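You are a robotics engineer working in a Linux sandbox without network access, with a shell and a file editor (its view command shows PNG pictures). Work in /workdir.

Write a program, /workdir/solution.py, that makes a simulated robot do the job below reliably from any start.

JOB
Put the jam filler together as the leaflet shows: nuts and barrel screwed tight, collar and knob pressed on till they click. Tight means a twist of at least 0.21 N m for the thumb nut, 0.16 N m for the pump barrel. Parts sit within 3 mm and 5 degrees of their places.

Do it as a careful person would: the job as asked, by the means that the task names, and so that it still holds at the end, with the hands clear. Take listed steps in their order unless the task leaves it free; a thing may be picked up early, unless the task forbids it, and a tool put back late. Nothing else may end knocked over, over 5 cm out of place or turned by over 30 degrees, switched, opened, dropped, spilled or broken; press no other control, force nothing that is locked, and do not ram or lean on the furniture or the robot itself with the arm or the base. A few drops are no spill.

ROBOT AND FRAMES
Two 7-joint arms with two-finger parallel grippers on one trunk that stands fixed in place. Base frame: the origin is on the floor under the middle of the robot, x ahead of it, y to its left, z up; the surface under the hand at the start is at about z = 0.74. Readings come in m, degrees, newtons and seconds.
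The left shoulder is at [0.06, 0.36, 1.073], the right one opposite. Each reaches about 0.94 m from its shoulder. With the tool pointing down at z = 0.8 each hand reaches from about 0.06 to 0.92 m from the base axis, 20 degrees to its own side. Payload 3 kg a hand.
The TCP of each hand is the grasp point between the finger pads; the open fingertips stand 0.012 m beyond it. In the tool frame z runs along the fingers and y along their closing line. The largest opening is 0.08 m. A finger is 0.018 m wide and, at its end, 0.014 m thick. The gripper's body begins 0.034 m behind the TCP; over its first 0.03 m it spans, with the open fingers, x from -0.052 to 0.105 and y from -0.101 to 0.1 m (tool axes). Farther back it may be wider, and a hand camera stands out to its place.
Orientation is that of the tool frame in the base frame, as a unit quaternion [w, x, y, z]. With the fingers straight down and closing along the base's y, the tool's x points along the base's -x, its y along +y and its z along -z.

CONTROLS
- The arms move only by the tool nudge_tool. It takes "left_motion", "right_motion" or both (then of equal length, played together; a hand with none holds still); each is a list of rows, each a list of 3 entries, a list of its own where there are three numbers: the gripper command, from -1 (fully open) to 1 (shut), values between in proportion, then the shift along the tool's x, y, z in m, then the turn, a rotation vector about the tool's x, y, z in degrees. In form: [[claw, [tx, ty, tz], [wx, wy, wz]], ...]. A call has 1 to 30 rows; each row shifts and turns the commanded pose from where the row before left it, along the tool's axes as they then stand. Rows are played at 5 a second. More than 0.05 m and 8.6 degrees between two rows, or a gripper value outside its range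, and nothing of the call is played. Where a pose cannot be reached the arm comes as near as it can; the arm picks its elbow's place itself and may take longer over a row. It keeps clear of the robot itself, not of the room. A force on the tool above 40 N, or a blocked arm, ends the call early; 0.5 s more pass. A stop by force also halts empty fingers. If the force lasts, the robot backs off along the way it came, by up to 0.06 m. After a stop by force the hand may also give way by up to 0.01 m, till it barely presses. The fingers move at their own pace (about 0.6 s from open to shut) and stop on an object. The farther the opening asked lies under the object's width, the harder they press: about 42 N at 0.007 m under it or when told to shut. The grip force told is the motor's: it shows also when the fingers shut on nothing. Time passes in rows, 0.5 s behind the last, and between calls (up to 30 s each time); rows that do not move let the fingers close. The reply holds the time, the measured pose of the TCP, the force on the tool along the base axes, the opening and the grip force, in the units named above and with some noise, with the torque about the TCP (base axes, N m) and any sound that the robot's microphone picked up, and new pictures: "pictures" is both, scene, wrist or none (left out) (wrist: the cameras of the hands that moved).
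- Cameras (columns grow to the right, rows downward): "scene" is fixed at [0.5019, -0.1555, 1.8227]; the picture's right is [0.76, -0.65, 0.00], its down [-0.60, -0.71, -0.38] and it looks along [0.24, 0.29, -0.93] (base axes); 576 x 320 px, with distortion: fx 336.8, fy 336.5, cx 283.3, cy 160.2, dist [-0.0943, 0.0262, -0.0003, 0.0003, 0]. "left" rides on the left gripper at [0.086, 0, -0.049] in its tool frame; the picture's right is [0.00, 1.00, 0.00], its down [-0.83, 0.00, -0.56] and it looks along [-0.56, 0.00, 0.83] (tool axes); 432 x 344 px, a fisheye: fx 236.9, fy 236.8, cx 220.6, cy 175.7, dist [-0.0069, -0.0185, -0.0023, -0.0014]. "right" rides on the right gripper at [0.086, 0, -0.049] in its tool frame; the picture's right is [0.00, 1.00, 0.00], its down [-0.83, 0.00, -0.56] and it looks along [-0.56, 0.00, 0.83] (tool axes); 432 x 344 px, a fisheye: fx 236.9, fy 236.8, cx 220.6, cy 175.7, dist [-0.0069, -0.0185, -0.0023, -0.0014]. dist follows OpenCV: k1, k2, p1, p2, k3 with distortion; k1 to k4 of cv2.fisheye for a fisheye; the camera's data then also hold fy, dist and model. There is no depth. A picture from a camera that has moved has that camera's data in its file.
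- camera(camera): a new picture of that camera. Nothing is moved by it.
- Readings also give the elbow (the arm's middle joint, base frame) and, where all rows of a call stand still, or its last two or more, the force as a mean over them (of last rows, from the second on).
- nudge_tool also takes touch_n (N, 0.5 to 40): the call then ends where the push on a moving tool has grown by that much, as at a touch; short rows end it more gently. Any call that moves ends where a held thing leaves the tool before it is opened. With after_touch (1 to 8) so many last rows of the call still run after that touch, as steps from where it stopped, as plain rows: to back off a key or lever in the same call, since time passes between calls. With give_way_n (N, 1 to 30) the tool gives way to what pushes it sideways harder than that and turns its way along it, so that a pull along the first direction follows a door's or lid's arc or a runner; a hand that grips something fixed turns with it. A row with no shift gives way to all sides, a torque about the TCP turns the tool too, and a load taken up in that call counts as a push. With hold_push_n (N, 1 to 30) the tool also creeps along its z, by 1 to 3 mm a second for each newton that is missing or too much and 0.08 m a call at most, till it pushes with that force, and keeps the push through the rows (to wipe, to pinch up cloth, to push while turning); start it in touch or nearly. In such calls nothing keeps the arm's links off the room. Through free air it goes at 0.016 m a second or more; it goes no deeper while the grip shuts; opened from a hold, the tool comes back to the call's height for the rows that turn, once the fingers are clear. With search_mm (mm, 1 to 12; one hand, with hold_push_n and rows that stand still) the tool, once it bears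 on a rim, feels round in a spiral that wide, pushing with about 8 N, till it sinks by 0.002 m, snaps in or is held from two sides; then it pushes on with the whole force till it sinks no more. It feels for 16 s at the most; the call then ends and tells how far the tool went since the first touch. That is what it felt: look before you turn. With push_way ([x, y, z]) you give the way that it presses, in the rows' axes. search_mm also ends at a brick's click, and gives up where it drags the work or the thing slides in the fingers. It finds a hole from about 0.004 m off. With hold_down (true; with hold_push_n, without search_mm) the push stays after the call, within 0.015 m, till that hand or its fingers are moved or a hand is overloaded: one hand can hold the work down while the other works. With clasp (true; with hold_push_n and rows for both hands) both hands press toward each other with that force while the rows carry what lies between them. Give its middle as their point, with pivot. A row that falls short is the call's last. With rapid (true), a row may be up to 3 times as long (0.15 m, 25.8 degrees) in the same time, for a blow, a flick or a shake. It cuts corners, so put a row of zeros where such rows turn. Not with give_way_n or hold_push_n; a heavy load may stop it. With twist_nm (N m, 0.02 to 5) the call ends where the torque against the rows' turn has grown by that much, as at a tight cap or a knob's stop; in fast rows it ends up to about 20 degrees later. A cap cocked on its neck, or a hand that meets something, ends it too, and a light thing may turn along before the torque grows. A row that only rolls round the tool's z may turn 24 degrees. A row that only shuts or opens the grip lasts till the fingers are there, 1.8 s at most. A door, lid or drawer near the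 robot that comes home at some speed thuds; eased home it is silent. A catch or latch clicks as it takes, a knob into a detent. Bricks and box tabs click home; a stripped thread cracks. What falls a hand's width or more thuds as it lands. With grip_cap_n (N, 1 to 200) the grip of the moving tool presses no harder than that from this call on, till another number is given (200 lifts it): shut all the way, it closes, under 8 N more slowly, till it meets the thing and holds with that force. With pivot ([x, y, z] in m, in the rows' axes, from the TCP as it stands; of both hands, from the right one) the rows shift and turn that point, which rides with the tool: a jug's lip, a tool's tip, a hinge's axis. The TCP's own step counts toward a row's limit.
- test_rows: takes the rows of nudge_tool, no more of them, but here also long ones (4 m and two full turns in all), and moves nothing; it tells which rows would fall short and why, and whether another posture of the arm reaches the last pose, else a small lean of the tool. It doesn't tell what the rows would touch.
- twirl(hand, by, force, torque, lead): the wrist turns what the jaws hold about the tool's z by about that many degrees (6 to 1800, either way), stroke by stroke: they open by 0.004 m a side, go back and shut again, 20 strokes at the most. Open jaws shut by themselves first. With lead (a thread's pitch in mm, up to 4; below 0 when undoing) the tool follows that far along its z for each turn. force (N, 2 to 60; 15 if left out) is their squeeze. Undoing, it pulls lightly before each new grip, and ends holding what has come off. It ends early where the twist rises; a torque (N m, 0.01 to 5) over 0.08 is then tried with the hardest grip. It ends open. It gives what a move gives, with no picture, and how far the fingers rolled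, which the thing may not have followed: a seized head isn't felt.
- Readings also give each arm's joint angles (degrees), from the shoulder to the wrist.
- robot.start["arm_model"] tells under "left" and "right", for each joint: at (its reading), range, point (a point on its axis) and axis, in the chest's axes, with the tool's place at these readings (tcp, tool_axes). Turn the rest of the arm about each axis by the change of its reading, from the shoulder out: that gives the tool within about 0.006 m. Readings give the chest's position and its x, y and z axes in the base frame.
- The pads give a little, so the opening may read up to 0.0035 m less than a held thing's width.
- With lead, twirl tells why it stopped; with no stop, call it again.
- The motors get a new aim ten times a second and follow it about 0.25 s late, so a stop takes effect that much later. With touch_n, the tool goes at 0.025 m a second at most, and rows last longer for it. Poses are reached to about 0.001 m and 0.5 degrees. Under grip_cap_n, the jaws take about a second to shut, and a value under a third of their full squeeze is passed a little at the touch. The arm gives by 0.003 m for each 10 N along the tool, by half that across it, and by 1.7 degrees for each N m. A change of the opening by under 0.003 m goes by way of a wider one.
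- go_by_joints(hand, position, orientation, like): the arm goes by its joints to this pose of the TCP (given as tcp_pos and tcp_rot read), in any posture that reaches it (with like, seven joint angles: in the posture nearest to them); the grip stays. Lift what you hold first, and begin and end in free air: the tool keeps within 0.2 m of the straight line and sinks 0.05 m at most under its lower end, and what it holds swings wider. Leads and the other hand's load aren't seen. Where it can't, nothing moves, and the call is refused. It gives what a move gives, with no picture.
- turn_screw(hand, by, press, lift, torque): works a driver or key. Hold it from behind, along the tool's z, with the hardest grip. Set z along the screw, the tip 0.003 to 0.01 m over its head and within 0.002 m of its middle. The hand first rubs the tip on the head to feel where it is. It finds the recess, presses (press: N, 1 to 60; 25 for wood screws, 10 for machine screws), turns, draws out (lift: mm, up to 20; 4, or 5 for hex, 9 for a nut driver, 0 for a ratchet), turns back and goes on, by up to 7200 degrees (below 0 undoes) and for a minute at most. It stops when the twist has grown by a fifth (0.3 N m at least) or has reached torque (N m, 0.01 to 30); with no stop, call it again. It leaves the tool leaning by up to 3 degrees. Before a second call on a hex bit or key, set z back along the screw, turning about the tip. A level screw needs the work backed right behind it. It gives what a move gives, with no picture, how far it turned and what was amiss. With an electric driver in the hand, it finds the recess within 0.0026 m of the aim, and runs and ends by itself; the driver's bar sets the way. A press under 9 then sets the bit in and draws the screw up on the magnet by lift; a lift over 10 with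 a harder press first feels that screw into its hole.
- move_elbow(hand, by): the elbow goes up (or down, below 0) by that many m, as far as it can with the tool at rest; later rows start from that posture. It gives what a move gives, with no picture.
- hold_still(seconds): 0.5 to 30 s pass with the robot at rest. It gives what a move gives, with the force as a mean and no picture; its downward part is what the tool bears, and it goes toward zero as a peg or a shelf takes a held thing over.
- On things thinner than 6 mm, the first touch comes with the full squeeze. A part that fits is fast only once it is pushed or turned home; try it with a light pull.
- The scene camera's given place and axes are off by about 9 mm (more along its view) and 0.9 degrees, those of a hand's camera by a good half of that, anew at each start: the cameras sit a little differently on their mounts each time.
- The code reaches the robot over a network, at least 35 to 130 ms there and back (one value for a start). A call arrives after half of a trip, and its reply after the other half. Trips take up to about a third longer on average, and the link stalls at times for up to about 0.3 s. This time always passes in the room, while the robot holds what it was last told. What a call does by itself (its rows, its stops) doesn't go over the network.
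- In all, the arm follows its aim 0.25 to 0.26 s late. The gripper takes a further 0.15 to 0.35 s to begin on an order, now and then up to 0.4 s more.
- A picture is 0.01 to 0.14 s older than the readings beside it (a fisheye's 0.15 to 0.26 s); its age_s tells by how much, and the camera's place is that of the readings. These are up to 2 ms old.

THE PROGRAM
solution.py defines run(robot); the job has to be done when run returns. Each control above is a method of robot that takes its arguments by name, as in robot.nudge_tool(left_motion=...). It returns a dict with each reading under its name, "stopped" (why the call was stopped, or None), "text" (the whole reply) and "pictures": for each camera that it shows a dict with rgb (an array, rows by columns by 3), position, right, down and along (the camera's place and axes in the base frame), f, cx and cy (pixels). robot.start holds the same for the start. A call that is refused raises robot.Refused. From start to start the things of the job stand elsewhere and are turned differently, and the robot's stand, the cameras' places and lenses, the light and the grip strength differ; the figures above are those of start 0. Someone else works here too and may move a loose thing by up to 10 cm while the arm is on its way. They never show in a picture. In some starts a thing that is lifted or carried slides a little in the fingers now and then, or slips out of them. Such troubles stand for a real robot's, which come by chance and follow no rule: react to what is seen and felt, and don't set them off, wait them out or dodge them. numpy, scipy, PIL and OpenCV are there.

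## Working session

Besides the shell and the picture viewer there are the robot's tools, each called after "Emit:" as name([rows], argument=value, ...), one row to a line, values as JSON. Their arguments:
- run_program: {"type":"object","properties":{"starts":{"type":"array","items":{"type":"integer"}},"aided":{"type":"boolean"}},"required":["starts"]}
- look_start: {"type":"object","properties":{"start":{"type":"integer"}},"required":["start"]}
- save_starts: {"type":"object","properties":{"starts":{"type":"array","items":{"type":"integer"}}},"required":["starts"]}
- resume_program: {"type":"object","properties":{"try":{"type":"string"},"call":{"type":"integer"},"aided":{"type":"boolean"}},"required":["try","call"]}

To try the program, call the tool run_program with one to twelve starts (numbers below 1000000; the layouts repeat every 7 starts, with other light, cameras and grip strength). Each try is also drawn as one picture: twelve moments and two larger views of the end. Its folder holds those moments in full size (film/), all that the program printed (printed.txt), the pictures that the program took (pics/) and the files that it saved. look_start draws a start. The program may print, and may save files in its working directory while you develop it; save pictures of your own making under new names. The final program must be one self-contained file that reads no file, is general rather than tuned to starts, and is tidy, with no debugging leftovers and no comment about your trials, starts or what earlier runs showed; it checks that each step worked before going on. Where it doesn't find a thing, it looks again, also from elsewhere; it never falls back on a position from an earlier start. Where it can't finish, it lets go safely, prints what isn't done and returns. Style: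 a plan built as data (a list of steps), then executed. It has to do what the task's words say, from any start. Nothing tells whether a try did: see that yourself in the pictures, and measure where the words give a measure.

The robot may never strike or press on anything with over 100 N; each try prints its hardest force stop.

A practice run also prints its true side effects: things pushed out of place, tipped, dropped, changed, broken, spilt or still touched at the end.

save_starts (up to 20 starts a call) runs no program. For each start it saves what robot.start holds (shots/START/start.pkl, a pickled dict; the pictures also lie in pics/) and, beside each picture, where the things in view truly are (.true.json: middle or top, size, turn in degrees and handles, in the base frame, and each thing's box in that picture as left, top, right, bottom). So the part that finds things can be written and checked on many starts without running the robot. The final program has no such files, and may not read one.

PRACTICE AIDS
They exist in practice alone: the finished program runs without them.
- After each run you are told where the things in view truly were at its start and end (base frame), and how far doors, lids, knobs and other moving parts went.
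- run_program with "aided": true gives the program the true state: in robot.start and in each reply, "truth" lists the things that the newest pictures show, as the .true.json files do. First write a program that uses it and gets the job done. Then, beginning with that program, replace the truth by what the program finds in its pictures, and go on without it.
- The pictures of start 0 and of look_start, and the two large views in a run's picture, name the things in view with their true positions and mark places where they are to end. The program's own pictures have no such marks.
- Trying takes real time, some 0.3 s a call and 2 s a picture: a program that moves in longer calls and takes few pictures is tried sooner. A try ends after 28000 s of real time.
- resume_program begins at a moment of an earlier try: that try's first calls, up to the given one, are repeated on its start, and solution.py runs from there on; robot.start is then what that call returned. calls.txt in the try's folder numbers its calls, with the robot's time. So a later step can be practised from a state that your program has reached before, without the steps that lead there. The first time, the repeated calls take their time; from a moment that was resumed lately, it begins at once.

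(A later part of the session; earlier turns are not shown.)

```bash
cd /workdir && cat src/a_geometry.py
```

```text
"""Puts the jam filler together in the order of its leaflet.

Every thing is modelled as a few convex pieces. The same model serves to find a thing in
the hand cameras' pictures (by its outline) and to keep the hands clear of it. The job
is the list PLAN at the end of this file; run() works through it and checks each step.
Shapes are written in millimetres, everything else is in metres, degrees and newtons.
"""
import copy
import re
from collections import Counter
from dataclasses import dataclass, replace
from functools import cached_property, lru_cache
from itertools import chain, product

import cv2
import numpy as np
from scipy.spatial import ConvexHull, cKDTree
from scipy.spatial.transform import Rotation

MM = 0.001
TABLE = 0.74
UP = np.array([0.0, 0.0, 1.0])
FINGERS_DOWN = np.diag([-1.0, 1.0, -1.0])


class Setback(Exception):
    """Something did not go as planned; the step may be tried again."""


# ---------------------------------------------------------------- poses (4 x 4 matrices)

def turn(vector):
    """The rotation matrix of a rotation vector in degrees."""
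    return cv2.Rodrigues(np.radians(np.asarray(vector, float)))[0]


def turn_of(matrix):
    return Rotation.from_matrix(matrix[:3, :3]).as_rotvec(degrees=True)


def frame(place=(0, 0, 0), axes=np.eye(3)):
    pose = np.eye(4)
    pose[:3, :3], pose[:3, 3] = axes, place
    return pose


def inverse(pose):
    return frame(-pose[:3, :3].T @ pose[:3, 3], pose[:3, :3].T)


def apply(pose, points):
    return np.asarray(points) @ pose[:3, :3].T + pose[:3, 3]


def shifted(pose, by):
    return frame(pose[:3, 3] + by, pose[:3, :3])


def spun(pose, angle, about=None, axis=UP):
    """The pose turned about an axis through a point (its own origin if none is given)."""
    about = pose[:3, 3] if about is None else about
    rotation = turn(np.asarray(axis) * angle)
    return frame(about + rotation @ (pose[:3, 3] - about), rotation @ pose[:3, :3])


def first(pair):
    return pair[0]


def length(vector):
    return float(np.linalg.norm(vector))


def unit(vector):
    return vector / np.maximum(np.linalg.norm(vector, axis=-1, keepdims=True), 1e-12)


def cross(a, b):
    return np.array([a[1] * b[2] - a[2] * b[1], a[2] * b[0] - a[0] * b[2], a[0] * b[1] - a[1] * b[0]])


def bearing(vector):
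    return float(np.degrees(np.arctan2(vector[1], vector[0])))


def heading(angle):
    return np.array([np.cos(np.radians(angle)), np.sin(np.radians(angle)), 0.0])


def wrap(angle, middle=0.0):
    return middle + (angle - middle + 180) % 360 - 180


def swing(start, end):
    """The shortest rotation vector that takes one direction to another."""
    axis = cross(start, end)
    return unit(axis) * np.degrees(np.arctan2(length(axis), np.dot(start, end)))


def tool_axes(yaw, tilt=0.0):
    """Fingers down and camera looking towards yaw, then fingers raised that way by tilt."""
    return turn(UP * yaw) @ turn([0, -tilt, 0]) @ FINGERS_DOWN


# ---------------------------------------------------------------- shapes

class Piece:
    """A convex solid, or a flat mark on one. Its tone says how its outline shows.

    A pale face has a normal: it stands out only while it looks upwards, into the light.
    """

    def __init__(self, tone, points, solid=True, normal=None):
        self.tone, self.normal = tone, normal
        self.points = np.asarray(points, float) * MM
        self.middle = self.points.mean(0)
        self.radius = float(np.linalg.norm(self.points - self.middle, axis=1).max())
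        self.hull = ConvexHull(self.points) if solid else None
        self.planes = np.unique(self.hull.equations.round(6), axis=0) if solid else None

    def skin(self, spacing):
        """Points spread over the solid's surface."""
        patches = []
        for a, b, c in self.points[self.hull.simplices]:
            n = int(max(length(b - a), length(c - a), length(c - b)) / spacing) + 1
            i, j = np.nonzero(np.add.outer(np.arange(n + 1), np.arange(n + 1)) <= n)
            patches.append(a + np.outer(i / n, b - a) + np.outer(j / n, c - a))
        return np.vstack(patches)

    def shows(self, pose):
        return self.tone is not None and (self.normal is None or pose[2, :3] @ self.normal > 0.7)

    def gap(self, points):
        """A lower bound of each point's distance from the solid, negative inside it."""
        return (points @ self.planes[:, :3].T + self.planes[:, 3]).max(1)

    def crossing(self, eye, points):
        """Where the lines from the eye (0) to the points (1) enter and leave the solid."""
        slope = (points - eye) @ self.planes[:, :3].T
        height = self.planes[:, :3] @ eye + self.planes[:, 3]
        share = -height / np.where(np.abs(slope) < 1e-12, 1e-12, slope)
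        return np.where(slope < 0, share, 0).max(-1), np.where(slope >= 0, share, 99).min(-1)


def rings(profile, at=(0, 0), forward=False):
    """Circles (radius, height) round an upright axis, or round one that points along -y."""
    angle = np.linspace(0, 2 * np.pi, 36, endpoint=False)
    x, y, z = np.hstack([[r * np.cos(angle), r * np.sin(angle), np.full(36, h)] for r, h in profile])
    return np.c_[x + at[0], -z, y + at[1]] if forward else np.c_[x + at[0], y + at[1], z]


def lathe(tone, *profile, **where):
    return Piece(tone, rings(profile, **where))


def disc(tone, radius, height, **where):
    return Piece(tone, rings([(radius, height + 0.05)], **where), solid=False)


def box(tone, xs, ys, zs, normal=None):
    return Piece(tone, list(product(xs, ys, zs)), min(len(ys), len(zs)) > 1, normal)


class Shape:
    """Pieces in one frame: the origin is in the middle of the foot, z points up."""

    def __init__(self, *pieces):
        self.pieces = pieces
        self.solids = [piece for piece in pieces if piece.hull is not None]
        self.corners = np.vstack([piece.points for piece in self.solids])
        self.middle = (self.corners.min(0) + self.corners.max(0)) / 2
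        self.radius = float(np.linalg.norm(self.corners - self.middle, axis=1).max())
        self.height = float(self.corners[:, 2].max())
        self._skin = None

    def joined(self, other, offset):
        return Shape(*self.pieces, *[Piece(piece.tone, apply(offset, piece.points) / MM, piece.hull is not None,
                                           piece.normal) for piece in other.pieces])

    @property
    def skin(self):
        if self._skin is None:
            points = np.vstack([self.corners] + [[piece.middle, *piece.skin(3 * MM)] for piece in self.solids])
            self._skin = points[np.unique(np.round(points / (4 * MM)), axis=0, return_index=True)[1]]
        return self._skin


SIDES = (-1, 1)
SHAPES = {
    "base": Shape(
        box("dark", (-119.5, 119.5), (-64.5, 64.5), (2.6, 11.7)),
        box("red", (-75.3, 75.3), (-60.2, -19.8), (11.9,)),
        *[lathe(None, (12, 12), (12, 39.2), at=(82 * s, 25)) for s in SIDES],
        *[lathe("steel", (4, 39.2), (4, 88), (3, 89), at=(82 * s, 25)) for s in SIDES]),
    "block": Shape(
        box(None, (-95, 95), (-24, 24), (0, 31.7)),
        box("faint", (-95.2, 95.2), (-24.1, 24.1), (31.75,), UP),
        box("faint", (-95.2, 95.2), (-24.1, 24.1), (-0.05,), -UP),
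        box("faint", (-95.2, 95.2), (-24.1,), (0, 31.7), (0, -1, 0)),
        disc("blue", 20.9, 31.8, at=(-36, 0)),
        disc("unblue", 14.6, 31.8, at=(-36, 0)),
        disc("dim", 14.2, 31.8, at=(36, 0)),
        *[disc("dim", 4.5, z, at=(82 * s, 0)) for s in SIDES for z in (-0.2, 31.8)],
        *[disc("dim", 6.6, 42, at=(45 * s, 15.8), forward=True) for s in SIDES],
        *[lathe("steel", (9.8, 24), (9.8, 42), at=(45 * s, 15.8), forward=True) for s in SIDES]),
    "board": Shape(
        box("yellow", (-125, 125), (-95, 95), (1, 6)),
        lathe(None, (13.7, 6), (13.7, 20), at=(-90, 55)),
        lathe(None, (9, 0), (9, 12), at=(75, -57)),
        *[box(None, (u - 11, u + 11), (v - 3, v + 3), (6, 23))
          for u in (-85, -15) for v in (-70, -12)]),
    "nut": Shape(
        lathe("dark", (13.5, 5), (14, 5.8), (14, 13.8), (13.2, 14.7)),
        lathe("dark", (8, 0), (8, 5)),
        disc("faint", 7.8, 0),
        *[disc("dark", 4.2, z) for z in (0, 14.7)]),
    "nozzle": Shape(
        lathe("steel", (5.8, 0), (5.8, 17.5)),
        lathe("red", (8.4, 17.3), (9.2, 18.3), (9.2, 37), (8.4, 38)),
        lathe("steel", (3.5, 38), (3.5, 82), (2.4, 92)),
        disc("dim", 1.7, 92)),
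    "barrel": Shape(
        lathe("steel", (13.9, 0), (13.9, 26.5)),
        lathe("steel", (17, 26), (17.8, 27.5), (17.8, 43), (17, 44)),
        lathe("steel", (13.9, 44), (13.9, 75)),
        disc("dim", 11.1, 75)),
    "piston": Shape(
        lathe("steel", (9.8, 0), (9.8, 24)),
        lathe("steel", (3.95, 24), (3.95, 111), (3.2, 112))),
    "collar": Shape(
        lathe("green", (18.4, 0), (18.4, 15.9)),
        disc("dim", 14.2, 0),
        disc("dim", 5.2, 15.9)),
    "knob": Shape(
        lathe("red", (8.3, 0), (8.3, 15.4)),
        lathe("red", (16.5, 15.4), (18.5, 17.4), (18.5, 27.3), (15.5, 29.3), (8, 30.8)),
        disc("dim", 4.2, 0)),
    "cage": Shape(
        lathe("blue", (13.7, 0), (13.7, 36.3)),
        disc("dim", 6, 0),
        disc("dim", 11, 36.3)),
    "ball": Shape(
        lathe("steel", *[(9 * np.sin(a), 9 - 9 * np.cos(a)) for a in np.linspace(0.15, 3, 13)])),
    "hopper": Shape(
        lathe("steel", (17.7, 0), (17.7, 22)),
        lathe("steel", (17.7, 22), (48, 58.5), (48, 100.2)),
        disc("steel", 44.8, 100.2)),
    "lid": Shape(
        lathe(None, (44, 0), (44, 8)),
        lathe(None, (49.9, 8), (49.9, 10.4)),
        disc("faint", 49.9, 10.4),
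        lathe("blue", (7.5, 10.5), (7.5, 22.5)),
        lathe("blue", (11.5, 22.5), (11.5, 32.8), (9, 33.6))),
}

HAND = Shape(
    Piece(None, [(x * w, y * 101, z) for x in SIDES for y in SIDES for w, z in ((21, -34), (32, -100))]),
    box(None, (-52, -20), (-20, 20), (-88, -44)),
    lathe(None, (46, -100), (46, -250)),
    box(None, (72, 105), (-15, 15), (-68, -36)),
    Piece(None, [(x, y * 6, z + dz) for x, z in ((20, -86), (80, -58)) for y in SIDES for dz in (-6, 6)]))
PALM = Shape(HAND.pieces[0])


@lru_cache(maxsize=None)
def fingers(opening):
    """Both fingers in the tool frame, at an opening in whole millimetres."""
    half, pieces = opening / 2, []
    for side in SIDES:
        pieces.append(box(None, (-9, 9), (side * half, side * (half + 14)), (-11, 12)))
        pieces.append(Piece(None, [(x * w, side * (half + y), z) for x in SIDES for w, y, z in (
            (9, 7, -11), (9, 15, -11), (10.5, 4, -36), (10.5, 27, -36), (10.5, 27, -26))]))
    return Shape(*pieces)


class Thing:
    """A thing and where it is believed to be: in the room, or relative to what carries it.

    It is fitted once it is in its seat, and finished once it is fast there and has been checked.
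    """

    def __init__(self, name, kind):
        self.name, self.kind, self.shape = name, kind, SHAPES[kind]
        self.carrier = None
        self.offset = None
        self.fitted = False
        self.finished = False
        self.views = []
        self.merit = 1.0
        self.last_pose = None

    @property
    def known(self):
        return self.offset is not None and (not self.fitted or self.carrier.known)

    @property
    def pose(self):
        return self.offset if self.carrier is None else self.carrier.pose @ self.offset

    @pose.setter
    def pose(self, pose):
        self.offset = pose if self.carrier is None else inverse(self.carrier.pose) @ pose

    @property
    def place(self):
        return self.pose[:3, 3]

    @property
    def middle(self):
        return apply(self.pose, self.shape.middle)

    @property
    def lost(self):
        return self.offset is None and self.last_pose is not None

    def lose(self):
        self.last_pose = self.pose
        self.carrier, self.offset, self.fitted, self.finished, self.views = None, None, False, False, []

    def found(self, pose, merit):
        """Notes a search's result. A thing that had not moved after all is known to show badly."""
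        unmoved = self.lost and length((pose - self.last_pose)[:3, 3]) < 4 * MM
        self.pose, self.views, self.merit = pose, [], min(self.merit, merit) / 2 if unmoved else merit

    def attach(self, carrier):
        pose = self.pose
        self.carrier = carrier
        self.pose = pose

    @property
    def root(self):
        """The loose thing that this one is fixed to, or itself."""
        return self.carrier.root if self.fitted else self


def clearance(shape, pose, cloud, limit=0.02):
    """How near a shape at this pose comes to a cloud of points, up to a limit."""
    corners = apply(pose, shape.corners)
    near = cloud[cloud[:, 2] > corners[:, 2].min() - limit]
    local = apply(inverse(pose), near[within(near, corners, limit)])
    least = limit
    for piece in shape.solids:
        inside = within(local, piece.points, limit)
        if inside.any():
            least = min(least, float(piece.gap(local[inside]).min()))
    return least


def within(points, corners, margin):
    return np.all((points > corners.min(0) - margin) & (points < corners.max(0) + margin), axis=1)


def lowest(shape, pose):
    return float(apply(pose, shape.corners)[:, 2].min())


def ground(point):
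    return np.r_[point[:2], TABLE]


def tilt_of(pose):
    return float(np.degrees(np.arccos(np.clip(pose[2, 2], -1, 1))))


def attitude(yaw, tilt):
    """The axes of a thing that is rolled by tilt about its x, which points towards yaw."""
    return turn(UP * yaw) @ turn([tilt, 0, 0])


def rested(shape, spot, yaw=0.0, tilt=0.0):
    """The pose of a shape that rests with its middle over a spot."""
    pose = frame(axes=attitude(yaw, tilt))
    return shifted(pose, spot - np.r_[apply(pose, shape.middle)[:2], lowest(shape, pose) if tilt else 0])
```

```bash
cd /workdir && cat src/b_vision.py
```

```text
# ---------------------------------------------------------------- pictures

def balance(first, second):
    return (first - second) / (first + second + 0.15)


def brightness(rgb):
    return np.log(rgb.mean(-1) + 0.05)


TONES = {
    "red": lambda rgb: balance(rgb[..., 0], rgb[..., 1]) / 0.35,
    "green": lambda rgb: balance(rgb[..., 1], rgb[..., 0]) / 0.2,
    "blue": lambda rgb: balance(rgb[..., 2], rgb[..., 0]) / 0.25,
    "unblue": lambda rgb: balance(rgb[..., 0], rgb[..., 2]) / 0.25,
    "yellow": lambda rgb: balance(rgb[..., 1], rgb[..., 2]) / 0.3,
    "dark": lambda rgb: -brightness(rgb) / 0.45,
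    "dim": lambda rgb: -brightness(rgb) / 0.25,
}
PLAIN = {"steel": 0.35, "faint": 0.2}


def contrast(tone, inside, outside):
    """How well two colours fit the inside and the outside of an outline, from -1 to 1."""
    if tone in PLAIN:
        change = np.linalg.norm(np.log(inside + 0.05) - np.log(outside + 0.05), axis=-1) / PLAIN[tone]
    else:
        change = TONES[tone](inside) - TONES[tone](outside)
    return np.clip(change, -1, 1)


class Picture:
    """A fisheye picture of a hand camera, with its colours scaled so that the counter is white."""

    def __init__(self, data, arm):
        self.arm, self.tool, self.fingers, self.load = arm, arm.pose, arm.fingers, arm.load
        self.told = frame(data["position"], Rotation.from_matrix(
            np.array([data["right"], data["down"], data["along"]], float).T).as_matrix())
        self.focal = np.array([data["f"], data["fy"]], float)
        self.centre = np.array([data["cx"], data["cy"]], float)
        self.dist = np.asarray(data["dist"], float)
        rgb = np.asarray(data["rgb"], np.float32)
        self.size = np.array(rgb.shape[1::-1])
        sample = rgb[::4, ::4].reshape(-1, 3) + 1
        sample = sample[sample.min(1) > 0.62 * sample.max(1)]
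        white = np.median(sample[sample.sum(1) >= np.median(sample.sum(1))], axis=0)
        self.rgb = cv2.GaussianBlur(rgb / white.astype(np.float32), (0, 0), 0.6)

    @property
    def eye(self):
        return self.told @ self.arm.mount

    def carried(self, move):
        """The picture as if the hand, with all that it holds, had been moved."""
        other = copy.copy(self)
        other.told, other.tool = move @ self.told, move @ self.tool
        return other

    def screens(self, shape):
        """What the hand and its load put before the lens when this shape is looked for."""
        screens = [(self.fingers, self.tool), (PALM, self.tool)]
        if self.load is not None and self.load is self.arm.load and self.load.shape is not shape:
            screens.append((self.load.shape, self.tool @ self.load.offset))
        return screens

    def stretch(self, angle):
        square = angle * angle
        k = self.dist
        return 1 + square * (k[0] + square * (k[1] + square * (k[2] + square * k[3])))

    def project(self, points):
        local = apply(inverse(self.eye), points)
        aside = np.hypot(local[..., 0], local[..., 1]) + 1e-12
        angle = np.minimum(np.arctan2(aside, local[..., 2]), 1.4)
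        return local[..., :2] * (angle * self.stretch(angle) / aside)[..., None] * self.focal + self.centre

    def rays(self, pixels):
        flat = (np.asarray(pixels, float) - self.centre) / self.focal
        bent = np.linalg.norm(flat, axis=-1, keepdims=True) + 1e-12
        angle = bent
        for _ in range(6):
            angle = np.minimum(bent / self.stretch(angle), 1.4)
        return np.concatenate([flat / bent * np.sin(angle), np.cos(angle)], -1) @ self.eye[:3, :3].T

    def on_level(self, pixels, height):
        """Where the pixels' rays meet a level plane."""
        rays, origin = self.rays(pixels), self.eye[:3, 3]
        return origin + rays * ((height - origin[2]) / np.minimum(rays[..., 2:], -1e-3))

    def shows(self, pixels, margin=5):
        inside = np.all((pixels > margin) & (pixels < self.size - 1 - margin), axis=-1)
        return inside & (np.linalg.norm((pixels - self.centre) / self.focal, axis=-1) < 0.98)

    def colours(self, pixels, smooth=cv2.INTER_LINEAR):
        pixels = pixels.astype(np.float32)
        return np.maximum(cv2.remap(self.rgb, pixels[..., 0], pixels[..., 1], smooth,
                                    borderMode=cv2.BORDER_REPLICATE), 0)

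    def pixel_size(self, point):
        return length(point - self.eye[:3, 3]) / self.focal[0]

    def blobs(self, tone):
        """The pixels of each patch of this tone."""
        if tone == "dark":
            level = brightness(self.rgb)
            around = cv2.morphologyEx(level, cv2.MORPH_CLOSE, np.ones((71, 71), np.uint8))
            mask = (level < around - 0.65) & (self.rgb.min(-1) > 0.5 * self.rgb.max(-1) - 0.03)
        else:
            mask = TONES[tone](self.rgb) > 0.7
            if tone in ("green", "blue"):
                mask &= self.rgb.argmax(-1) == (1 if tone == "green" else 2)
            if tone == "yellow":
                mask &= self.rgb[..., 0] > 0.9 * self.rgb[..., 1]
        count, labels, stats, _ = cv2.connectedComponentsWithStats(mask.astype(np.uint8))
        return [np.argwhere(labels == k)[:, ::-1] for k in range(1, count) if stats[k, cv2.CC_STAT_AREA] >= 25]


# ---------------------------------------------------------------- outlines

def rim_of(piece, pose, picture, spacing):
    """Points along a piece's outline as the picture sees it, and the way along it at each."""
    points = apply(pose, piece.points)
    eye = picture.eye
    sight = points - eye[:3, 3]
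    ahead = unit(sight.mean(0))
    depth = sight @ ahead
    if depth.min() < 0.005:
        return np.zeros((0, 3)), np.zeros((0, 3))
    right = unit(cross(eye[:3, 1], ahead))
    flat = np.c_[sight @ right, sight @ cross(ahead, right)] / depth[:, None] * picture.focal
    loop = cv2.convexHull(flat.astype(np.float32), returnPoints=False).ravel()
    loop = np.append(loop, loop[0])
    run = np.r_[0, np.cumsum(np.linalg.norm(np.diff(flat[loop], axis=0), axis=1))]
    marks = np.linspace(0, run[-1], int(np.clip(run[-1] / spacing, 8, 500 / spacing)), endpoint=False)
    marks += marks[1] / 2
    leg = np.clip(np.searchsorted(run, marks) - 1, 0, len(loop) - 2)
    start, way = points[loop[leg]], points[loop[leg + 1]] - points[loop[leg]]
    share = (marks - run[leg]) / np.maximum(run[leg + 1] - run[leg], 1e-9)
    return start + way * share[:, None], unit(way)


def outline(shape, pose, picture, others=(), spacing=2.5):
    """The visible outline of a shape: for each piece its tone, points, pixels and outward normals."""
    origin = picture.eye[:3, 3]
    centre = apply(pose, shape.middle) - origin
    screens = [(piece, pose, True) for piece in shape.solids]
    for other, where in list(others) + picture.screens(shape):
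        for piece in other.solids:
            to_piece = apply(where, piece.middle) - origin
            along = np.clip(to_piece @ unit(centre), 0, length(centre))
            if length(to_piece - along * unit(centre)) < piece.radius + shape.radius:
                screens.append((piece, where, False))
    pieces = [piece for piece in shape.pieces if piece.shows(pose)]
    rims = [rim_of(piece, pose, picture, spacing) for piece in pieces]
    owner = np.repeat(np.arange(len(pieces)), [len(points) for points, _ in rims])
    points, ways = (np.vstack(column) for column in zip(*rims))
    pixels = picture.project(points)
    along = unit(picture.project(points + ways * 1e-4) - pixels)
    normals = np.c_[along[:, 1], -along[:, 0]]
    seen, distance = picture.shows(pixels), np.linalg.norm(points - origin, axis=1)
    probes = origin + picture.rays([pixels + normals * out for out in (-1, 2.5)]) * distance[:, None]
    for screen, where, own in screens if seen.any() else ():
        itself = np.array([own and piece is screen for piece in pieces])[owner]
        merges = np.array([own and piece.hull is not None and piece.tone == screen.tone for piece in pieces])[owner]
        back = inverse(where)
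        enter, leave = screen.crossing(apply(back, origin), apply(back, probes))
        seen &= itself | ~((enter < leave) & (merges | (enter < 1 - (4 if own else 2) * MM / distance))).any(0)
    masks = [(piece.tone, seen & (owner == index)) for index, piece in enumerate(pieces)]
    return [(tone, points[mask], pixels[mask], normals[mask]) for tone, mask in masks if mask.any()]


def extent(shape, pose, picture, others=()):
    """About how many pixels of a shape's outline are in sight."""
    return 6 * sum(len(points) for _, points, _, _ in outline(shape, pose, picture, others, 6))


def match_edges(parts, picture, reach):
    """Looks across an outline for the picture's edges: points, normals, misfit in pixels, trust."""
    steps = np.arange(-reach - 2, reach + 2.01, 0.5)
    found = []
    for tone, points, pixels, normals in parts:
        profile = picture.colours(pixels[:, None] + steps[None, :, None] * normals[:, None], cv2.INTER_CUBIC)
        slope = np.linalg.norm(profile[:, 2:] - profile[:, :-2], axis=-1)
        before, here, after = slope[:, 2:-4], slope[:, 3:-3], slope[:, 4:-2]
        trust = contrast(tone, profile[:, :-8], profile[:, 8:]) * ((here >= before) & (here >= after))
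        trust *= np.minimum(1, here / (0.4 * here.max(1, keepdims=True) + 1e-6))
        best = (trust * (1 - 0.35 * np.abs(steps[4:-4]) / reach)).argmax(1)
        pick = np.arange(len(best)), best
        bend = np.minimum(before[pick] - 2 * here[pick] + after[pick], -1e-6)
        misfit = steps[4:-4][best] + np.clip(0.25 * (before[pick] - after[pick]) / bend, -0.5, 0.5)
        found.append((points, normals, misfit, np.maximum(trust[pick], 0)))
    if not found:
        return np.zeros((0, 3)), np.zeros((0, 2)), np.zeros(0), np.zeros(0)
    return tuple(np.concatenate(column) for column in zip(*found))


def sensitivity(picture, points, normals, about):
    """How far the points move along their normals, in pixels, per mm and degree in a frame."""
    pixels = picture.project(points)
    slope = np.stack([((picture.project(points + 1e-5 * axis) - pixels) * normals).sum(1) / 1e-5
                      for axis in np.eye(3)], axis=1)
    torque = np.cross(points - about[:3, 3], slope)
    return np.hstack([slope @ about[:3, :3] * MM, np.radians(torque @ about[:3, :3])])


def robust_step(slopes, misfit, trust, freedom, so_far, reach):
    """The change that best explains the misfit; freedom is how far each unknown may stray."""
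    free = freedom > 0
    slopes, prior = slopes[:, free], (1.0 / freedom[free]) ** 2
    step = np.zeros(free.sum())
    for scale in np.geomspace(reach, max(0.45, reach / 6), 8):
        weight = trust / (1 + ((misfit - slopes @ step) / scale) ** 2)
        normal = slopes.T @ (slopes * weight[:, None]) + np.diag(prior)
        step = np.linalg.solve(normal, slopes.T @ (weight * misfit) - prior * so_far[free])
    change = np.zeros(len(freedom))
    change[free] = step
    return change


def nudge(change):
    return frame(change[:3] * MM, turn(change[3:]))


def agreement(misfit, trust):
    """The share of an outline that lies on edges of the right kind."""
    if len(misfit) < 12:
        return 0.0
    return float(np.mean(np.minimum(1, 2 * trust) * (np.abs(misfit) < 1.3)))


def fit(shape, pose, pictures, freedom, about=None, others=(), reaches=(5, 3, 2)):
    """Moves a shape onto the pictures' edges, within its freedom (mm, degrees) in a frame."""
    about = frame(pose[:3, 3]) if about is None else about
    freedom, so_far, start = np.array(freedom, float), np.zeros(6), pose
    for reach in reaches:
        slopes, misfits, trusts = [], [], []
        for picture in pictures:
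            points, normals, misfit, trust = match_edges(outline(shape, pose, picture, others), picture, reach)
            slopes.append(sensitivity(picture, points, normals, about @ frame(so_far[:3] * MM)))
            misfits.append(misfit)
            trusts.append(trust)
        slopes, misfit, trust = np.vstack(slopes), np.concatenate(misfits), np.concatenate(trusts)
        change = robust_step(slopes, misfit, trust, freedom, so_far, reach)
        so_far += change
        pose = about @ nudge(so_far) @ inverse(about) @ start
    return pose, agreement(misfit - slopes @ change, trust)


def likeness(shape, pose, picture, shifts, others=(), spacing=6.0, blur=2.0):
    """For each shift of a shape, how strongly the picture shows its outline there."""
    total, count = np.zeros(len(shifts)), 0
    for tone, points, _, normals in outline(shape, pose, picture, others, spacing):
        pixels = picture.project(points[None] + shifts[:, None])
        across = contrast(tone, *[picture.colours(pixels + side * blur * normals) for side in SIDES])
        total += (across * picture.shows(pixels)).sum(1)
        count += len(points)
    return total / max(count, 10)


def scan(shape, pose, pictures, shifts, others=(), spacing=6.0):
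    """The best of these shifts of a shape, and its likeness there."""
    scores = np.mean([likeness(shape, pose, picture, shifts, others, spacing) for picture in pictures], axis=0)
    sizes = np.linalg.norm(shifts, axis=1)
    best = int((scores - 0.04 * sizes / sizes.max()).argmax())
    return shifted(pose, shifts[best]), float(scores[best])


def level_shifts(span, step):
    marks = np.arange(-np.ceil(span / step), np.ceil(span / step) + 1) * step
    return np.array(list(product(marks, marks, [0])))


def slide(shape, pose, picture, span, others=(), spacing=6.0):
    """The best place for a shape within a level span, and its likeness there."""
    shifts = level_shifts(span, 2 * picture.pixel_size(apply(pose, shape.middle)))
    return scan(shape, pose, [picture], shifts, others, spacing)


def calibrate(arm, thing, pictures, others):
    """Finds how a hand's camera really sits, from several views of one thing at rest."""
    freedom = np.array([8, 8, 8, 1, 1, 1, 30, 30, 0, 0, 0, 10], float)
    so_far = np.r_[arm.mount[:3, 3] / MM, turn_of(arm.mount), np.zeros(6)]
    for round_, reach in enumerate((3, 8, 5, 3, 2, 2)):
        slopes, misfits, trusts = [], [], []
        for picture in pictures:
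            pose = thing.pose
            if round_ == 0:
                pose, _ = slide(thing.shape, pose, picture, 0.03, others)
                pose, _ = fit(thing.shape, pose, [picture], (20, 20, 20, 0, 0, 5), None, others, (8, 5, 3))
            points, normals, misfit, trust = match_edges(outline(thing.shape, pose, picture, others), picture, reach)
            believed = apply(thing.pose @ inverse(pose), points)
            misfits.append(misfit + ((picture.project(points) - picture.project(believed)) * normals).sum(1))
            slopes.append(np.hstack([-sensitivity(picture, believed, normals, picture.eye),
                                     sensitivity(picture, believed, normals, frame(thing.place))]))
            trusts.append(trust)
        slopes, misfit, trust = np.vstack(slopes), np.concatenate(misfits), np.concatenate(trusts)
        change = robust_step(slopes, misfit, trust, freedom, so_far, 20 if round_ == 0 else reach)
        so_far += change
        arm.mount = nudge(so_far[:6])
        thing.pose = shifted(spun(thing.pose, change[11]), change[6:9] * MM)
    return agreement(misfit - slopes @ change, trust)
```

```bash
cd /workdir && cat src/c_motion.py src/d_search.py
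```

```text
# ---------------------------------------------------------------- arms

def split(pose, near):
    """A tool's axes as a yaw (the one nearest to a given yaw) and a lean off the vertical."""
    lean = swing(-UP, pose[:3, 2])
    upright = turn(lean).T @ pose[:3, :3] @ FINGERS_DOWN
    return wrap(bearing(upright[:, 0]), near), lean


def apart(first, second):
    return length(first[:3, 3] - second[:3, 3])


class Arm:
    """One arm: its latest readings, its reach and the ways to move it."""

    LONGEST, WRIST_BEHIND, WRIST_ASIDE = 0.719, 0.207, 0.088
    CAMERA_PLACE, CAMERA_SIGHT = np.array([0.086, 0, -0.049]), unit(np.array([-0.56, 0, 0.83]))

    def __init__(self, robot, side):
        self.robot, self.side = robot, side
        self.outward = 1 if side == "left" else -1
        self.shoulder = np.add(robot.start["chest position"], robot.start["arm_model"][side]["point"][0])
        self.rest = frame(self.shoulder + (0.33, 0.1 * self.outward, -0.03), FINGERS_DOWN)
        self.mount = np.eye(4)
        self.load = None
        self.claw = -1.0
        self.heard = []
        self.read(robot.start)

    def read(self, reply):
        w, x, y, z = reply[f"{self.side}_tcp_rot"]
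        self.pose = frame(reply[f"{self.side}_tcp_pos"], Rotation.from_quat([x, y, z, w]).as_matrix())
        roll = self.outward * reply[f"{self.side}_joint angles"][-1]
        self.yaw = split(self.pose, self.facing(self.pose[:3, 3]) + roll)[0]
        self.force = np.array(reply[f"{self.side}_force"], float)
        self.moment = np.array(reply[f"{self.side}_moment"], float)
        self.opening = reply[f"{self.side}_grip_width"]
        self.stopped = reply["stopped"]
        self.heard += re.findall(r"\w+", " ".join(re.findall(r"heard: (.*)", reply["text"])))

    @property
    def fingers(self):
        return fingers(round(max(self.opening, 0) / MM))

    @property
    def holding(self):
        return self.load is not None and self.opening > MM

    def facing(self, point):
        return bearing(point - self.shoulder)

    def yaw_for(self, pose):
        """A pose's yaw as the wrist would have to wind to it."""
        return split(pose, self.facing(pose[:3, 3]) - 45 * self.outward)[0]

    def winding(self, pose):
        return self.outward * (self.yaw_for(pose) - self.facing(pose[:3, 3]))

    def slack(self, pose):
        """How much of the arm's length is to spare at a pose."""
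        along = pose[:3, 2]
        wrist = pose[:3, 3] - self.WRIST_BEHIND * along - self.shoulder
        depth = wrist @ along
        return self.LONGEST - float(np.hypot(length(wrist - depth * along) - self.WRIST_ASIDE, depth))

    def within_reach(self, pose, spare=2 * MM):
        """The pose, drawn towards the shoulder if it is too far out."""
        for _ in range(4):
            pose = shifted(pose, heading(self.facing(pose[:3, 3])) * min(0.0, self.slack(pose) - spare))
        return pose

    def vantage(self, target, distance, winding=0.0, lean=0.0):
        """A pose whose camera looks at a point, with the fingers raised outwards by lean."""
        facing = self.facing(target)
        axes = turn(-lean * heading(facing + 90)) @ tool_axes(facing + self.outward * winding)
        place = target - axes @ (distance * self.CAMERA_SIGHT + self.CAMERA_PLACE)
        return self.within_reach(frame(place, axes), 0.01)

    def line(self, start, end, step=0.04):
        """Poses from start to end that are at most one row apart."""
        yaw, lean = split(start, self.yaw)
        to_yaw, to_lean = split(end, yaw)
        if abs(to_yaw - yaw) > 15:
            to_yaw = self.yaw_for(end)
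        count = int(max(apart(start, end) / step, (abs(to_yaw - yaw) + length(to_lean - lean)) / 8)) + 1
        return [frame(start[:3, 3] + share * (end - start)[:3, 3],
                      turn(lean + share * (to_lean - lean)) @ tool_axes(yaw + share * (to_yaw - yaw)))
                for share in np.arange(1, count + 1) / count]

    def call(self, control, **arguments):
        self.read(getattr(self.robot, control)(**arguments))

    def play(self, poses, **options):
        """Takes the tool through these poses; it ends early where a call is stopped."""
        steps = [inverse(before) @ after for before, after in zip([self.pose] + poses, poses)]
        rows = [[self.claw, step[:3, 3].tolist(), turn_of(step).tolist()] for step in steps]
        for first in range(0, len(rows), 30):
            self.call("nudge_tool", **{f"{self.side}_motion": rows[first:first + 30]}, **options)
            if self.stopped:
                break

    def follow(self, poses, **options):
        """Plays poses through free air and checks that the tool arrived."""
        self.play(poses, **options)
        if not self.stopped and apart(self.pose, poses[-1]) > 0.005:
            nearest = int(np.argmin([apart(self.pose, pose) for pose in poses]))
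            self.play(self.line(self.pose, poses[nearest], 0.01) + poses[nearest + 1:], **options)
        if self.stopped or apart(self.pose, poses[-1]) > 0.012:
            raise Setback(f"the {self.side} hand did not arrive ({self.stopped or 'out of reach'})")

    def move(self, pose, step=0.04, **options):
        self.follow(self.line(self.pose, pose, step), **options)

    def settle(self, pose, tolerance=0.5 * MM, tries=5):
        """Corrects what the joints' friction leaves of a move."""
        for attempt in range(tries):
            error = inverse(self.pose) @ pose
            shift, lean = error[:3, 3], turn_of(error)
            if length(shift) < tolerance and length(lean) < 0.7:
                break
            share = 0.7 if attempt else 1.0
            self.move(self.pose @ frame(share * shift, turn(share * lean * min(1, length(lean)))), 0.01)

    def feel(self, pose, force, step=1.5 * MM):
        """Moves slowly towards a pose and tells whether a touch ended the move."""
        self.play(self.line(self.pose, pose, step), touch_n=force)
        return bool(self.stopped)

    def roll(self, angle, rows, **options):
        """Turns the tool about its own axis, clockwise as seen from the wrist."""
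        motion = [[self.claw, [0, 0, 0], [0, 0, angle / rows]]] * rows
        self.call("nudge_tool", **{f"{self.side}_motion": motion}, **options)

    def push(self, way, force, rows=5, **options):
        """Presses along a direction with a steady force."""
        self.roll(0, rows, hold_push_n=force, push_way=(way @ self.pose[:3, :3]).tolist(), **options)

    def grip(self, opening):
        """Sets the fingers; at 0 they shut with all their force."""
        self.claw = float(np.clip(1 - opening / 0.04, -1, 1))
        self.play([self.pose])

    def pause(self, seconds=0.5):
        self.call("hold_still", seconds=seconds)

    def look(self):
        self.pause()
        return Picture(self.robot.camera(camera=self.side)["pictures"][self.side], self)


# ---------------------------------------------------------------- finding things

@dataclass(frozen=True)
class Mark:
    """The coloured patch that gives a thing away: tone, middle and sides (mm), step in yaw."""
    tone: str
    point: tuple
    sides: tuple
    step: int = 360


MARKS = {
    "base": Mark("red", (0, -40, 12), (40, 150), 90),
    "board": Mark("yellow", (0, 0, 6), (190, 250), 90),
    "block": Mark("blue", (-36, 0, 32), (42, 42), 4),
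    "lid": Mark("blue", (0, 0, 23), (23, 28)),
    "cage": Mark("blue", (0, 0, 18), (27, 40)),
    "collar": Mark("green", (0, 0, 9), (37, 40)),
    "knob": Mark("red", (0, 0, 23), (37, 40)),
    "nut": Mark("dark", (0, 0, 9), (28, 30)),
    "nozzle": Mark("red", (0, 0, 28), (18, 21), 10),
}
FORWARDS = turn([90, 0, 0]) @ turn([0, 0, 90])
RACK = {
    "left nozzle": frame(np.array([-85, -4, 22]) * MM, FORWARDS),
    "right nozzle": frame(np.array([-15, -4, 22]) * MM, FORWARDS),
    "barrel": frame(np.array([-25, 55, 6]) * MM),
    "piston": frame(np.array([-90, 55, 6]) * MM),
    "hopper": frame(np.array([70, 40, 6]) * MM),
    "ball": frame(np.array([75, -57, 10]) * MM),
}
LOOSE = ("base", "board", "block", "lid", "cage", "collar", "knob", "left nut", "right nut")
RESTS = {
    "block": (0, 180, 270), "nut": (0, 42, 90, 180), "nozzle": (94,), "barrel": (0, 90, 180), "piston": (0, 94),
    "collar": (0, 90, 180), "knob": (0, 60, 180), "cage": (0, 90, 180), "ball": (0,),
    "hopper": (0, 63, 90, 180), "lid": (0,),
}
RESTING, TUMBLED = (8, 8, 0, 0, 0, 5), (8, 8, 8, 8, 8, 8)
SEEN = 0.55
COUNTER_DEPTH = 0.45


class Scene:
    """All that is known about the counter and the things on it."""

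    def __init__(self):
        self.things = {name: Thing(name, name.split()[-1]) for name in LOOSE + tuple(RACK)}
        self.front = None

    def __getitem__(self, name):
        return self.things[name]

    def known(self, *without):
        return [thing for thing in self.things.values() if thing.known and thing not in without]

    def small(self):
        """The things that stand loose and may be put aside."""
        return [thing for thing in self.known() if thing.name in LOOSE[3:] + ("hopper",) and thing.carrier is None]

    def cloud(self, *without):
        return np.vstack([np.zeros((0, 3))] + [apply(thing.pose, thing.shape.skin) for thing in self.known(*without)])

    def screens(self, *without):
        """The things at rest, which may hide others."""
        return [(other.shape, other.pose) for other in self.known(*without) if other.root.carrier is None]

    def touched(self):
        for thing in self.things.values():
            thing.views = []

    def confirm(self, thing, picture, span=0.01, least=SEEN):
        """Measures a resting thing anew; false if the picture shows that it is not about where it was."""
        thing, block = thing.root, self["block"]
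        shape, others = thing.shape, self.screens(thing)
        if block.fitted and block.root is thing:
            shape, others = shape.joined(block.shape, block.offset), self.screens(thing, block)
        if extent(shape, thing.pose, picture, others) < 1.5 * shape.radius / picture.pixel_size(thing.middle):
            trace("   hidden", thing.name, picture.number)  #DEV
            return True
        pose, quality = fit(shape, thing.pose, [picture], RESTING, None, others)
        if quality < 0.85:
            nearby = slide(shape, thing.pose, picture, span, others)[0]
            second = fit(shape, nearby, [picture], RESTING, None, others)
            pose, quality = second if second[1] > quality + 0.05 else (pose, quality)
        log("confirm", thing, pose, quality, picture)  #DEV
        if quality < least:
            return quality >= 0.8 * thing.merit
        thing.views = (thing.views[-1:] if apart(pose, thing.pose) < 2.5 * MM else []) + [picture]
        if len(thing.views) > 1:
            pose = fit(shape, pose, thing.views, RESTING, None, others, (3, 2))[0]
        thing.pose = pose
        return True

    def refresh(self, pictures):
        """Measures anew the loose things that these pictures show well, for a fall may have pushed them."""
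        for thing, picture in product(self.known(), pictures):
            near = picture.shows(picture.project(thing.middle), 50) and picture.pixel_size(thing.middle) < 1.4 * MM
            if near and thing.carrier is None:
                self.confirm(thing, picture, 0.02, 0.8)

    def sound(self, part, home, expected, travel, picture):
        """Measures a part that should be on its way into a seat: its pose and how well that fits."""
        others, play = self.screens(part), (0.1, 0.1, 3, 0.5, 0.5, 0)
        start = home @ frame(expected * MM * UP)
        pose, quality = fit(part.shape, start, [picture], play, start, others)
        shifts = np.outer(np.arange(-6, 6.1, 0.5) * MM, home[:3, 2])
        for short in np.arange(0, travel + 1, 12) * MM:
            start = scan(part.shape, home @ frame(short * UP), [picture], shifts, others, 4)[0]
            trial = fit(part.shape, start, [picture], play, start, others)
            pose, quality = trial if trial[1] > quality + 0.1 else (pose, quality)
        log("sound", part, pose, quality, picture)  #DEV
        return pose, quality

    def proposals(self, thing, picture):
        """Poses at which the picture might show the thing, from the patches of its colour."""
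        mark, others = MARKS[thing.kind], self.screens(thing)
        point = np.array(mark.point) * MM
        if thing.lost:
            last = rested(thing.shape, ground(apply(thing.last_pose, thing.shape.middle)), bearing(thing.last_pose[:3, 0]))
            yield slide(thing.shape, last, picture, 0.1, others, 12)[0]
        for pixels in picture.blobs(mark.tone):
            patch = picture.on_level(pixels, TABLE + point[2])
            centre, sides, angle = cv2.minAreaRect((patch[:, :2] / MM).astype(np.float32))
            ratio = np.sort(sides) / mark.sides
            centre = np.r_[np.array(centre) * MM, TABLE + point[2]]
            if ratio.min() < 0.55 or ratio[0] > 1.6 or ratio[1] > 2.4 or picture.pixel_size(centre) > 2.5 * MM:
                continue
            poses = [frame(centre, turn(UP * (angle + yaw))) @ frame(-point) for yaw in range(0, 360, mark.step)]
            span = max(0.006, 0.08 * mark.sides[1] * MM)
            if len(poses) > 4:
                poses = sorted(poses, key=lambda pose: -slide(thing.shape, pose, picture, 3 * MM, (), 12)[1])[:3]
            yield max((slide(thing.shape, pose, picture, span, others) for pose in poses), key=lambda x: x[1])[0]

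    def vacant(self, thing, pose):
        """Whether a thing could be at a pose without lying inside another."""
        skin = apply(pose, thing.shape.skin)
        depths = [clearance(other.shape, other.pose, skin) for other in self.known(thing)]
        return min(depths + [clearance(thing.shape, pose, self.cloud(thing))]) > -4 * MM

    def find(self, thing, pictures):
        """Looks for a thing all over these pictures and tells whether it is there."""
        others = self.screens(thing)
        found = []
        for picture in pictures:
            for pose in self.proposals(thing, picture):
                pose, quality = fit(thing.shape, pose, [picture], RESTING, None, others)
                fresh = all(apart(pose, earlier) > 3 * MM for _, earlier in found)
                if fresh and quality > 0.4 and self.vacant(thing, pose):
                    pose, quality = fit(thing.shape, pose, pictures, RESTING, None, others)
                    found.append((quality, pose))
                    log("found", thing, pose, quality, picture)  #DEV
        quality, pose = max(found, key=lambda x: x[0], default=(0, None))
        if quality >= SEEN:
            thing.found(pose, quality)
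        return quality >= SEEN

    def guesses(self, thing, picture, around, span):
        """Poses for a thing that may have tumbled, likeliest first, from a sweep round a place."""
        shape = thing.shape
        step = max(2.4 * MM, shape.radius / 15)
        half = span / np.ceil(span / (15 * step))
        cell, marks = level_shifts(half, step), np.arange(half - span, span, 2 * half)
        attitudes = []
        for tilt in RESTS[thing.kind]:
            arm = shape.radius * (1.0 if thing.kind == "block" else np.sin(np.radians(tilt)))
            attitudes += [(yaw, tilt) for yaw in np.linspace(0, 360, int(2.4 * arm / step) + 1, endpoint=False)]
        taken = self.cloud(thing)
        taken = cKDTree(taken[taken[:, 2] > TABLE + 0.013, :2])
        found = []
        for spot in ground(around) + np.array(list(product(marks, marks, [0]))):
            places = spot + cell
            shifts = cell[picture.shows(picture.project(places)) & (taken.query(places[:, :2])[0] > 2 * MM)
                          & (np.abs(places[:, 0] - self.front - COUNTER_DEPTH / 2) < COUNTER_DEPTH / 2)]
            blur = max(2.0, 0.8 * step / picture.pixel_size(spot))
            for yaw, tilt in attitudes if len(shifts) else ():
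                pose = rested(shape, spot, yaw, tilt)
                scores = likeness(shape, pose, picture, shifts, (), 4 * blur, blur)
                found.append((scores.max(), shifted(pose, shifts[scores.argmax()])))
        return [pose for _, pose in sorted(found, key=first, reverse=True)]

    def weigh(self, thing, pose, pictures):
        """Fits a thing freely; the merit is less where it shows little, hangs in the air or lies in the counter."""
        shape, others = thing.shape, self.screens(thing)
        middle = frame(apply(pose, shape.middle))
        pose, quality = fit(shape, pose, pictures, TUMBLED, middle, others, (6, 4, 3, 2))
        lean = swing(pose[:3, 2], UP * np.sign(pose[2, 2]))
        if length(lean) < 14:
            level = spun(pose, 1, apply(pose, shape.middle), lean)
            level = fit(shape, level, pictures, (3, 3, 3, 0, 0, 3), middle, others, (3, 2))
            pose, quality = level if level[1] > quality - 0.04 else (pose, quality)
        shown, *whole = (sum(extent(shape, at, view, screens) for view in pictures) for at, screens in (
            (pose, others), (pose, ()), (rested(shape, ground(middle[:3, 3]), bearing(pose[:3, 0])), ())))
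        gap = min(lowest(shape, pose) - TABLE, max(0.0, clearance(shape, pose, self.cloud(thing)) - MM))
        merit = quality - 0.3 * (1 - shown / max(*whole, 1)) - 0.03 * max(0.0, abs(gap) / MM - 1)
        log("weigh", thing, pose, merit, pictures[-1])  #DEV
        return merit * self.vacant(thing, pose), pose

    def hunt(self, thing, pictures, around, span):
        """The merits and poses, best first, that a thing may have in several pictures of one place."""
        starts = []
        for picture in pictures[:2]:
            tried = []
            for pose in self.guesses(thing, picture, around, span):
                middle = apply(pose, thing.shape.middle)
                if len(tried) < 40 and sum(length(middle - other) < 0.02 for other in tried) < 1.2 / span:
                    tried.append(middle)
                    ray = picture.eye[:3, 3] - middle
                    starts.append(scan(thing.shape, pose, pictures, np.outer(np.arange(30) * MM, ray / ray[2])))
        starts = [pose for pose, _ in sorted(starts, key=lambda start: -start[1])[:24]]
        if thing.name in RACK and self["board"].known:
            starts.append(self["board"].pose @ RACK[thing.name])
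        return sorted((self.weigh(thing, pose, pictures) for pose in starts), key=first, reverse=True)

    def suspects(self, thing, pictures, around):
        """The few places round a point that are worth a closer look for a thing."""
        places = []
        for merit, pose in self.hunt(thing, pictures, around, 0.17):
            middle = apply(pose, thing.shape.middle)
            if merit > 0.42 and all(length(middle - other) > 0.03 for other in places):
                places.append(middle)
        return places[:3]

    def stock_board(self, pictures):
        """Takes the washed parts to be in their holders, with the board the way round that fits."""
        def evidence(pose):
            return sum(slide(self[name].shape, pose @ holder, picture, 0.005)[1]
                       for name, holder in RACK.items() for picture in pictures)

        board = self["board"]
        board.pose = max((board.pose, spun(board.pose, 180)), key=evidence)
        for name, holder in RACK.items():
            self[name].pose = board.pose @ holder

    def find_front(self, pictures):
        """Finds the counter's front edge: the first sharp line that runs all across."""
        xs, ys = np.arange(0.35, 0.8, 0.002), np.arange(-0.3, 0.6, 0.01)
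        points = np.stack(np.broadcast_arrays(xs[:, None], ys[None], TABLE), -1)
        steps = []
        for picture in pictures:
            pixels = picture.project(points)
            level, shown = np.log(picture.colours(pixels)[..., 2] + 0.05), picture.shows(pixels)
            steps.append(np.where(shown[6:] & shown[:-6], level[6:] - level[:-6], np.nan))
        steps = np.hstack(steps)
        counted = np.isfinite(steps).sum(1) >= 20
        self.front = float(xs[3:-3][counted][np.nanmedian(steps[counted], axis=1).argmax()])
```

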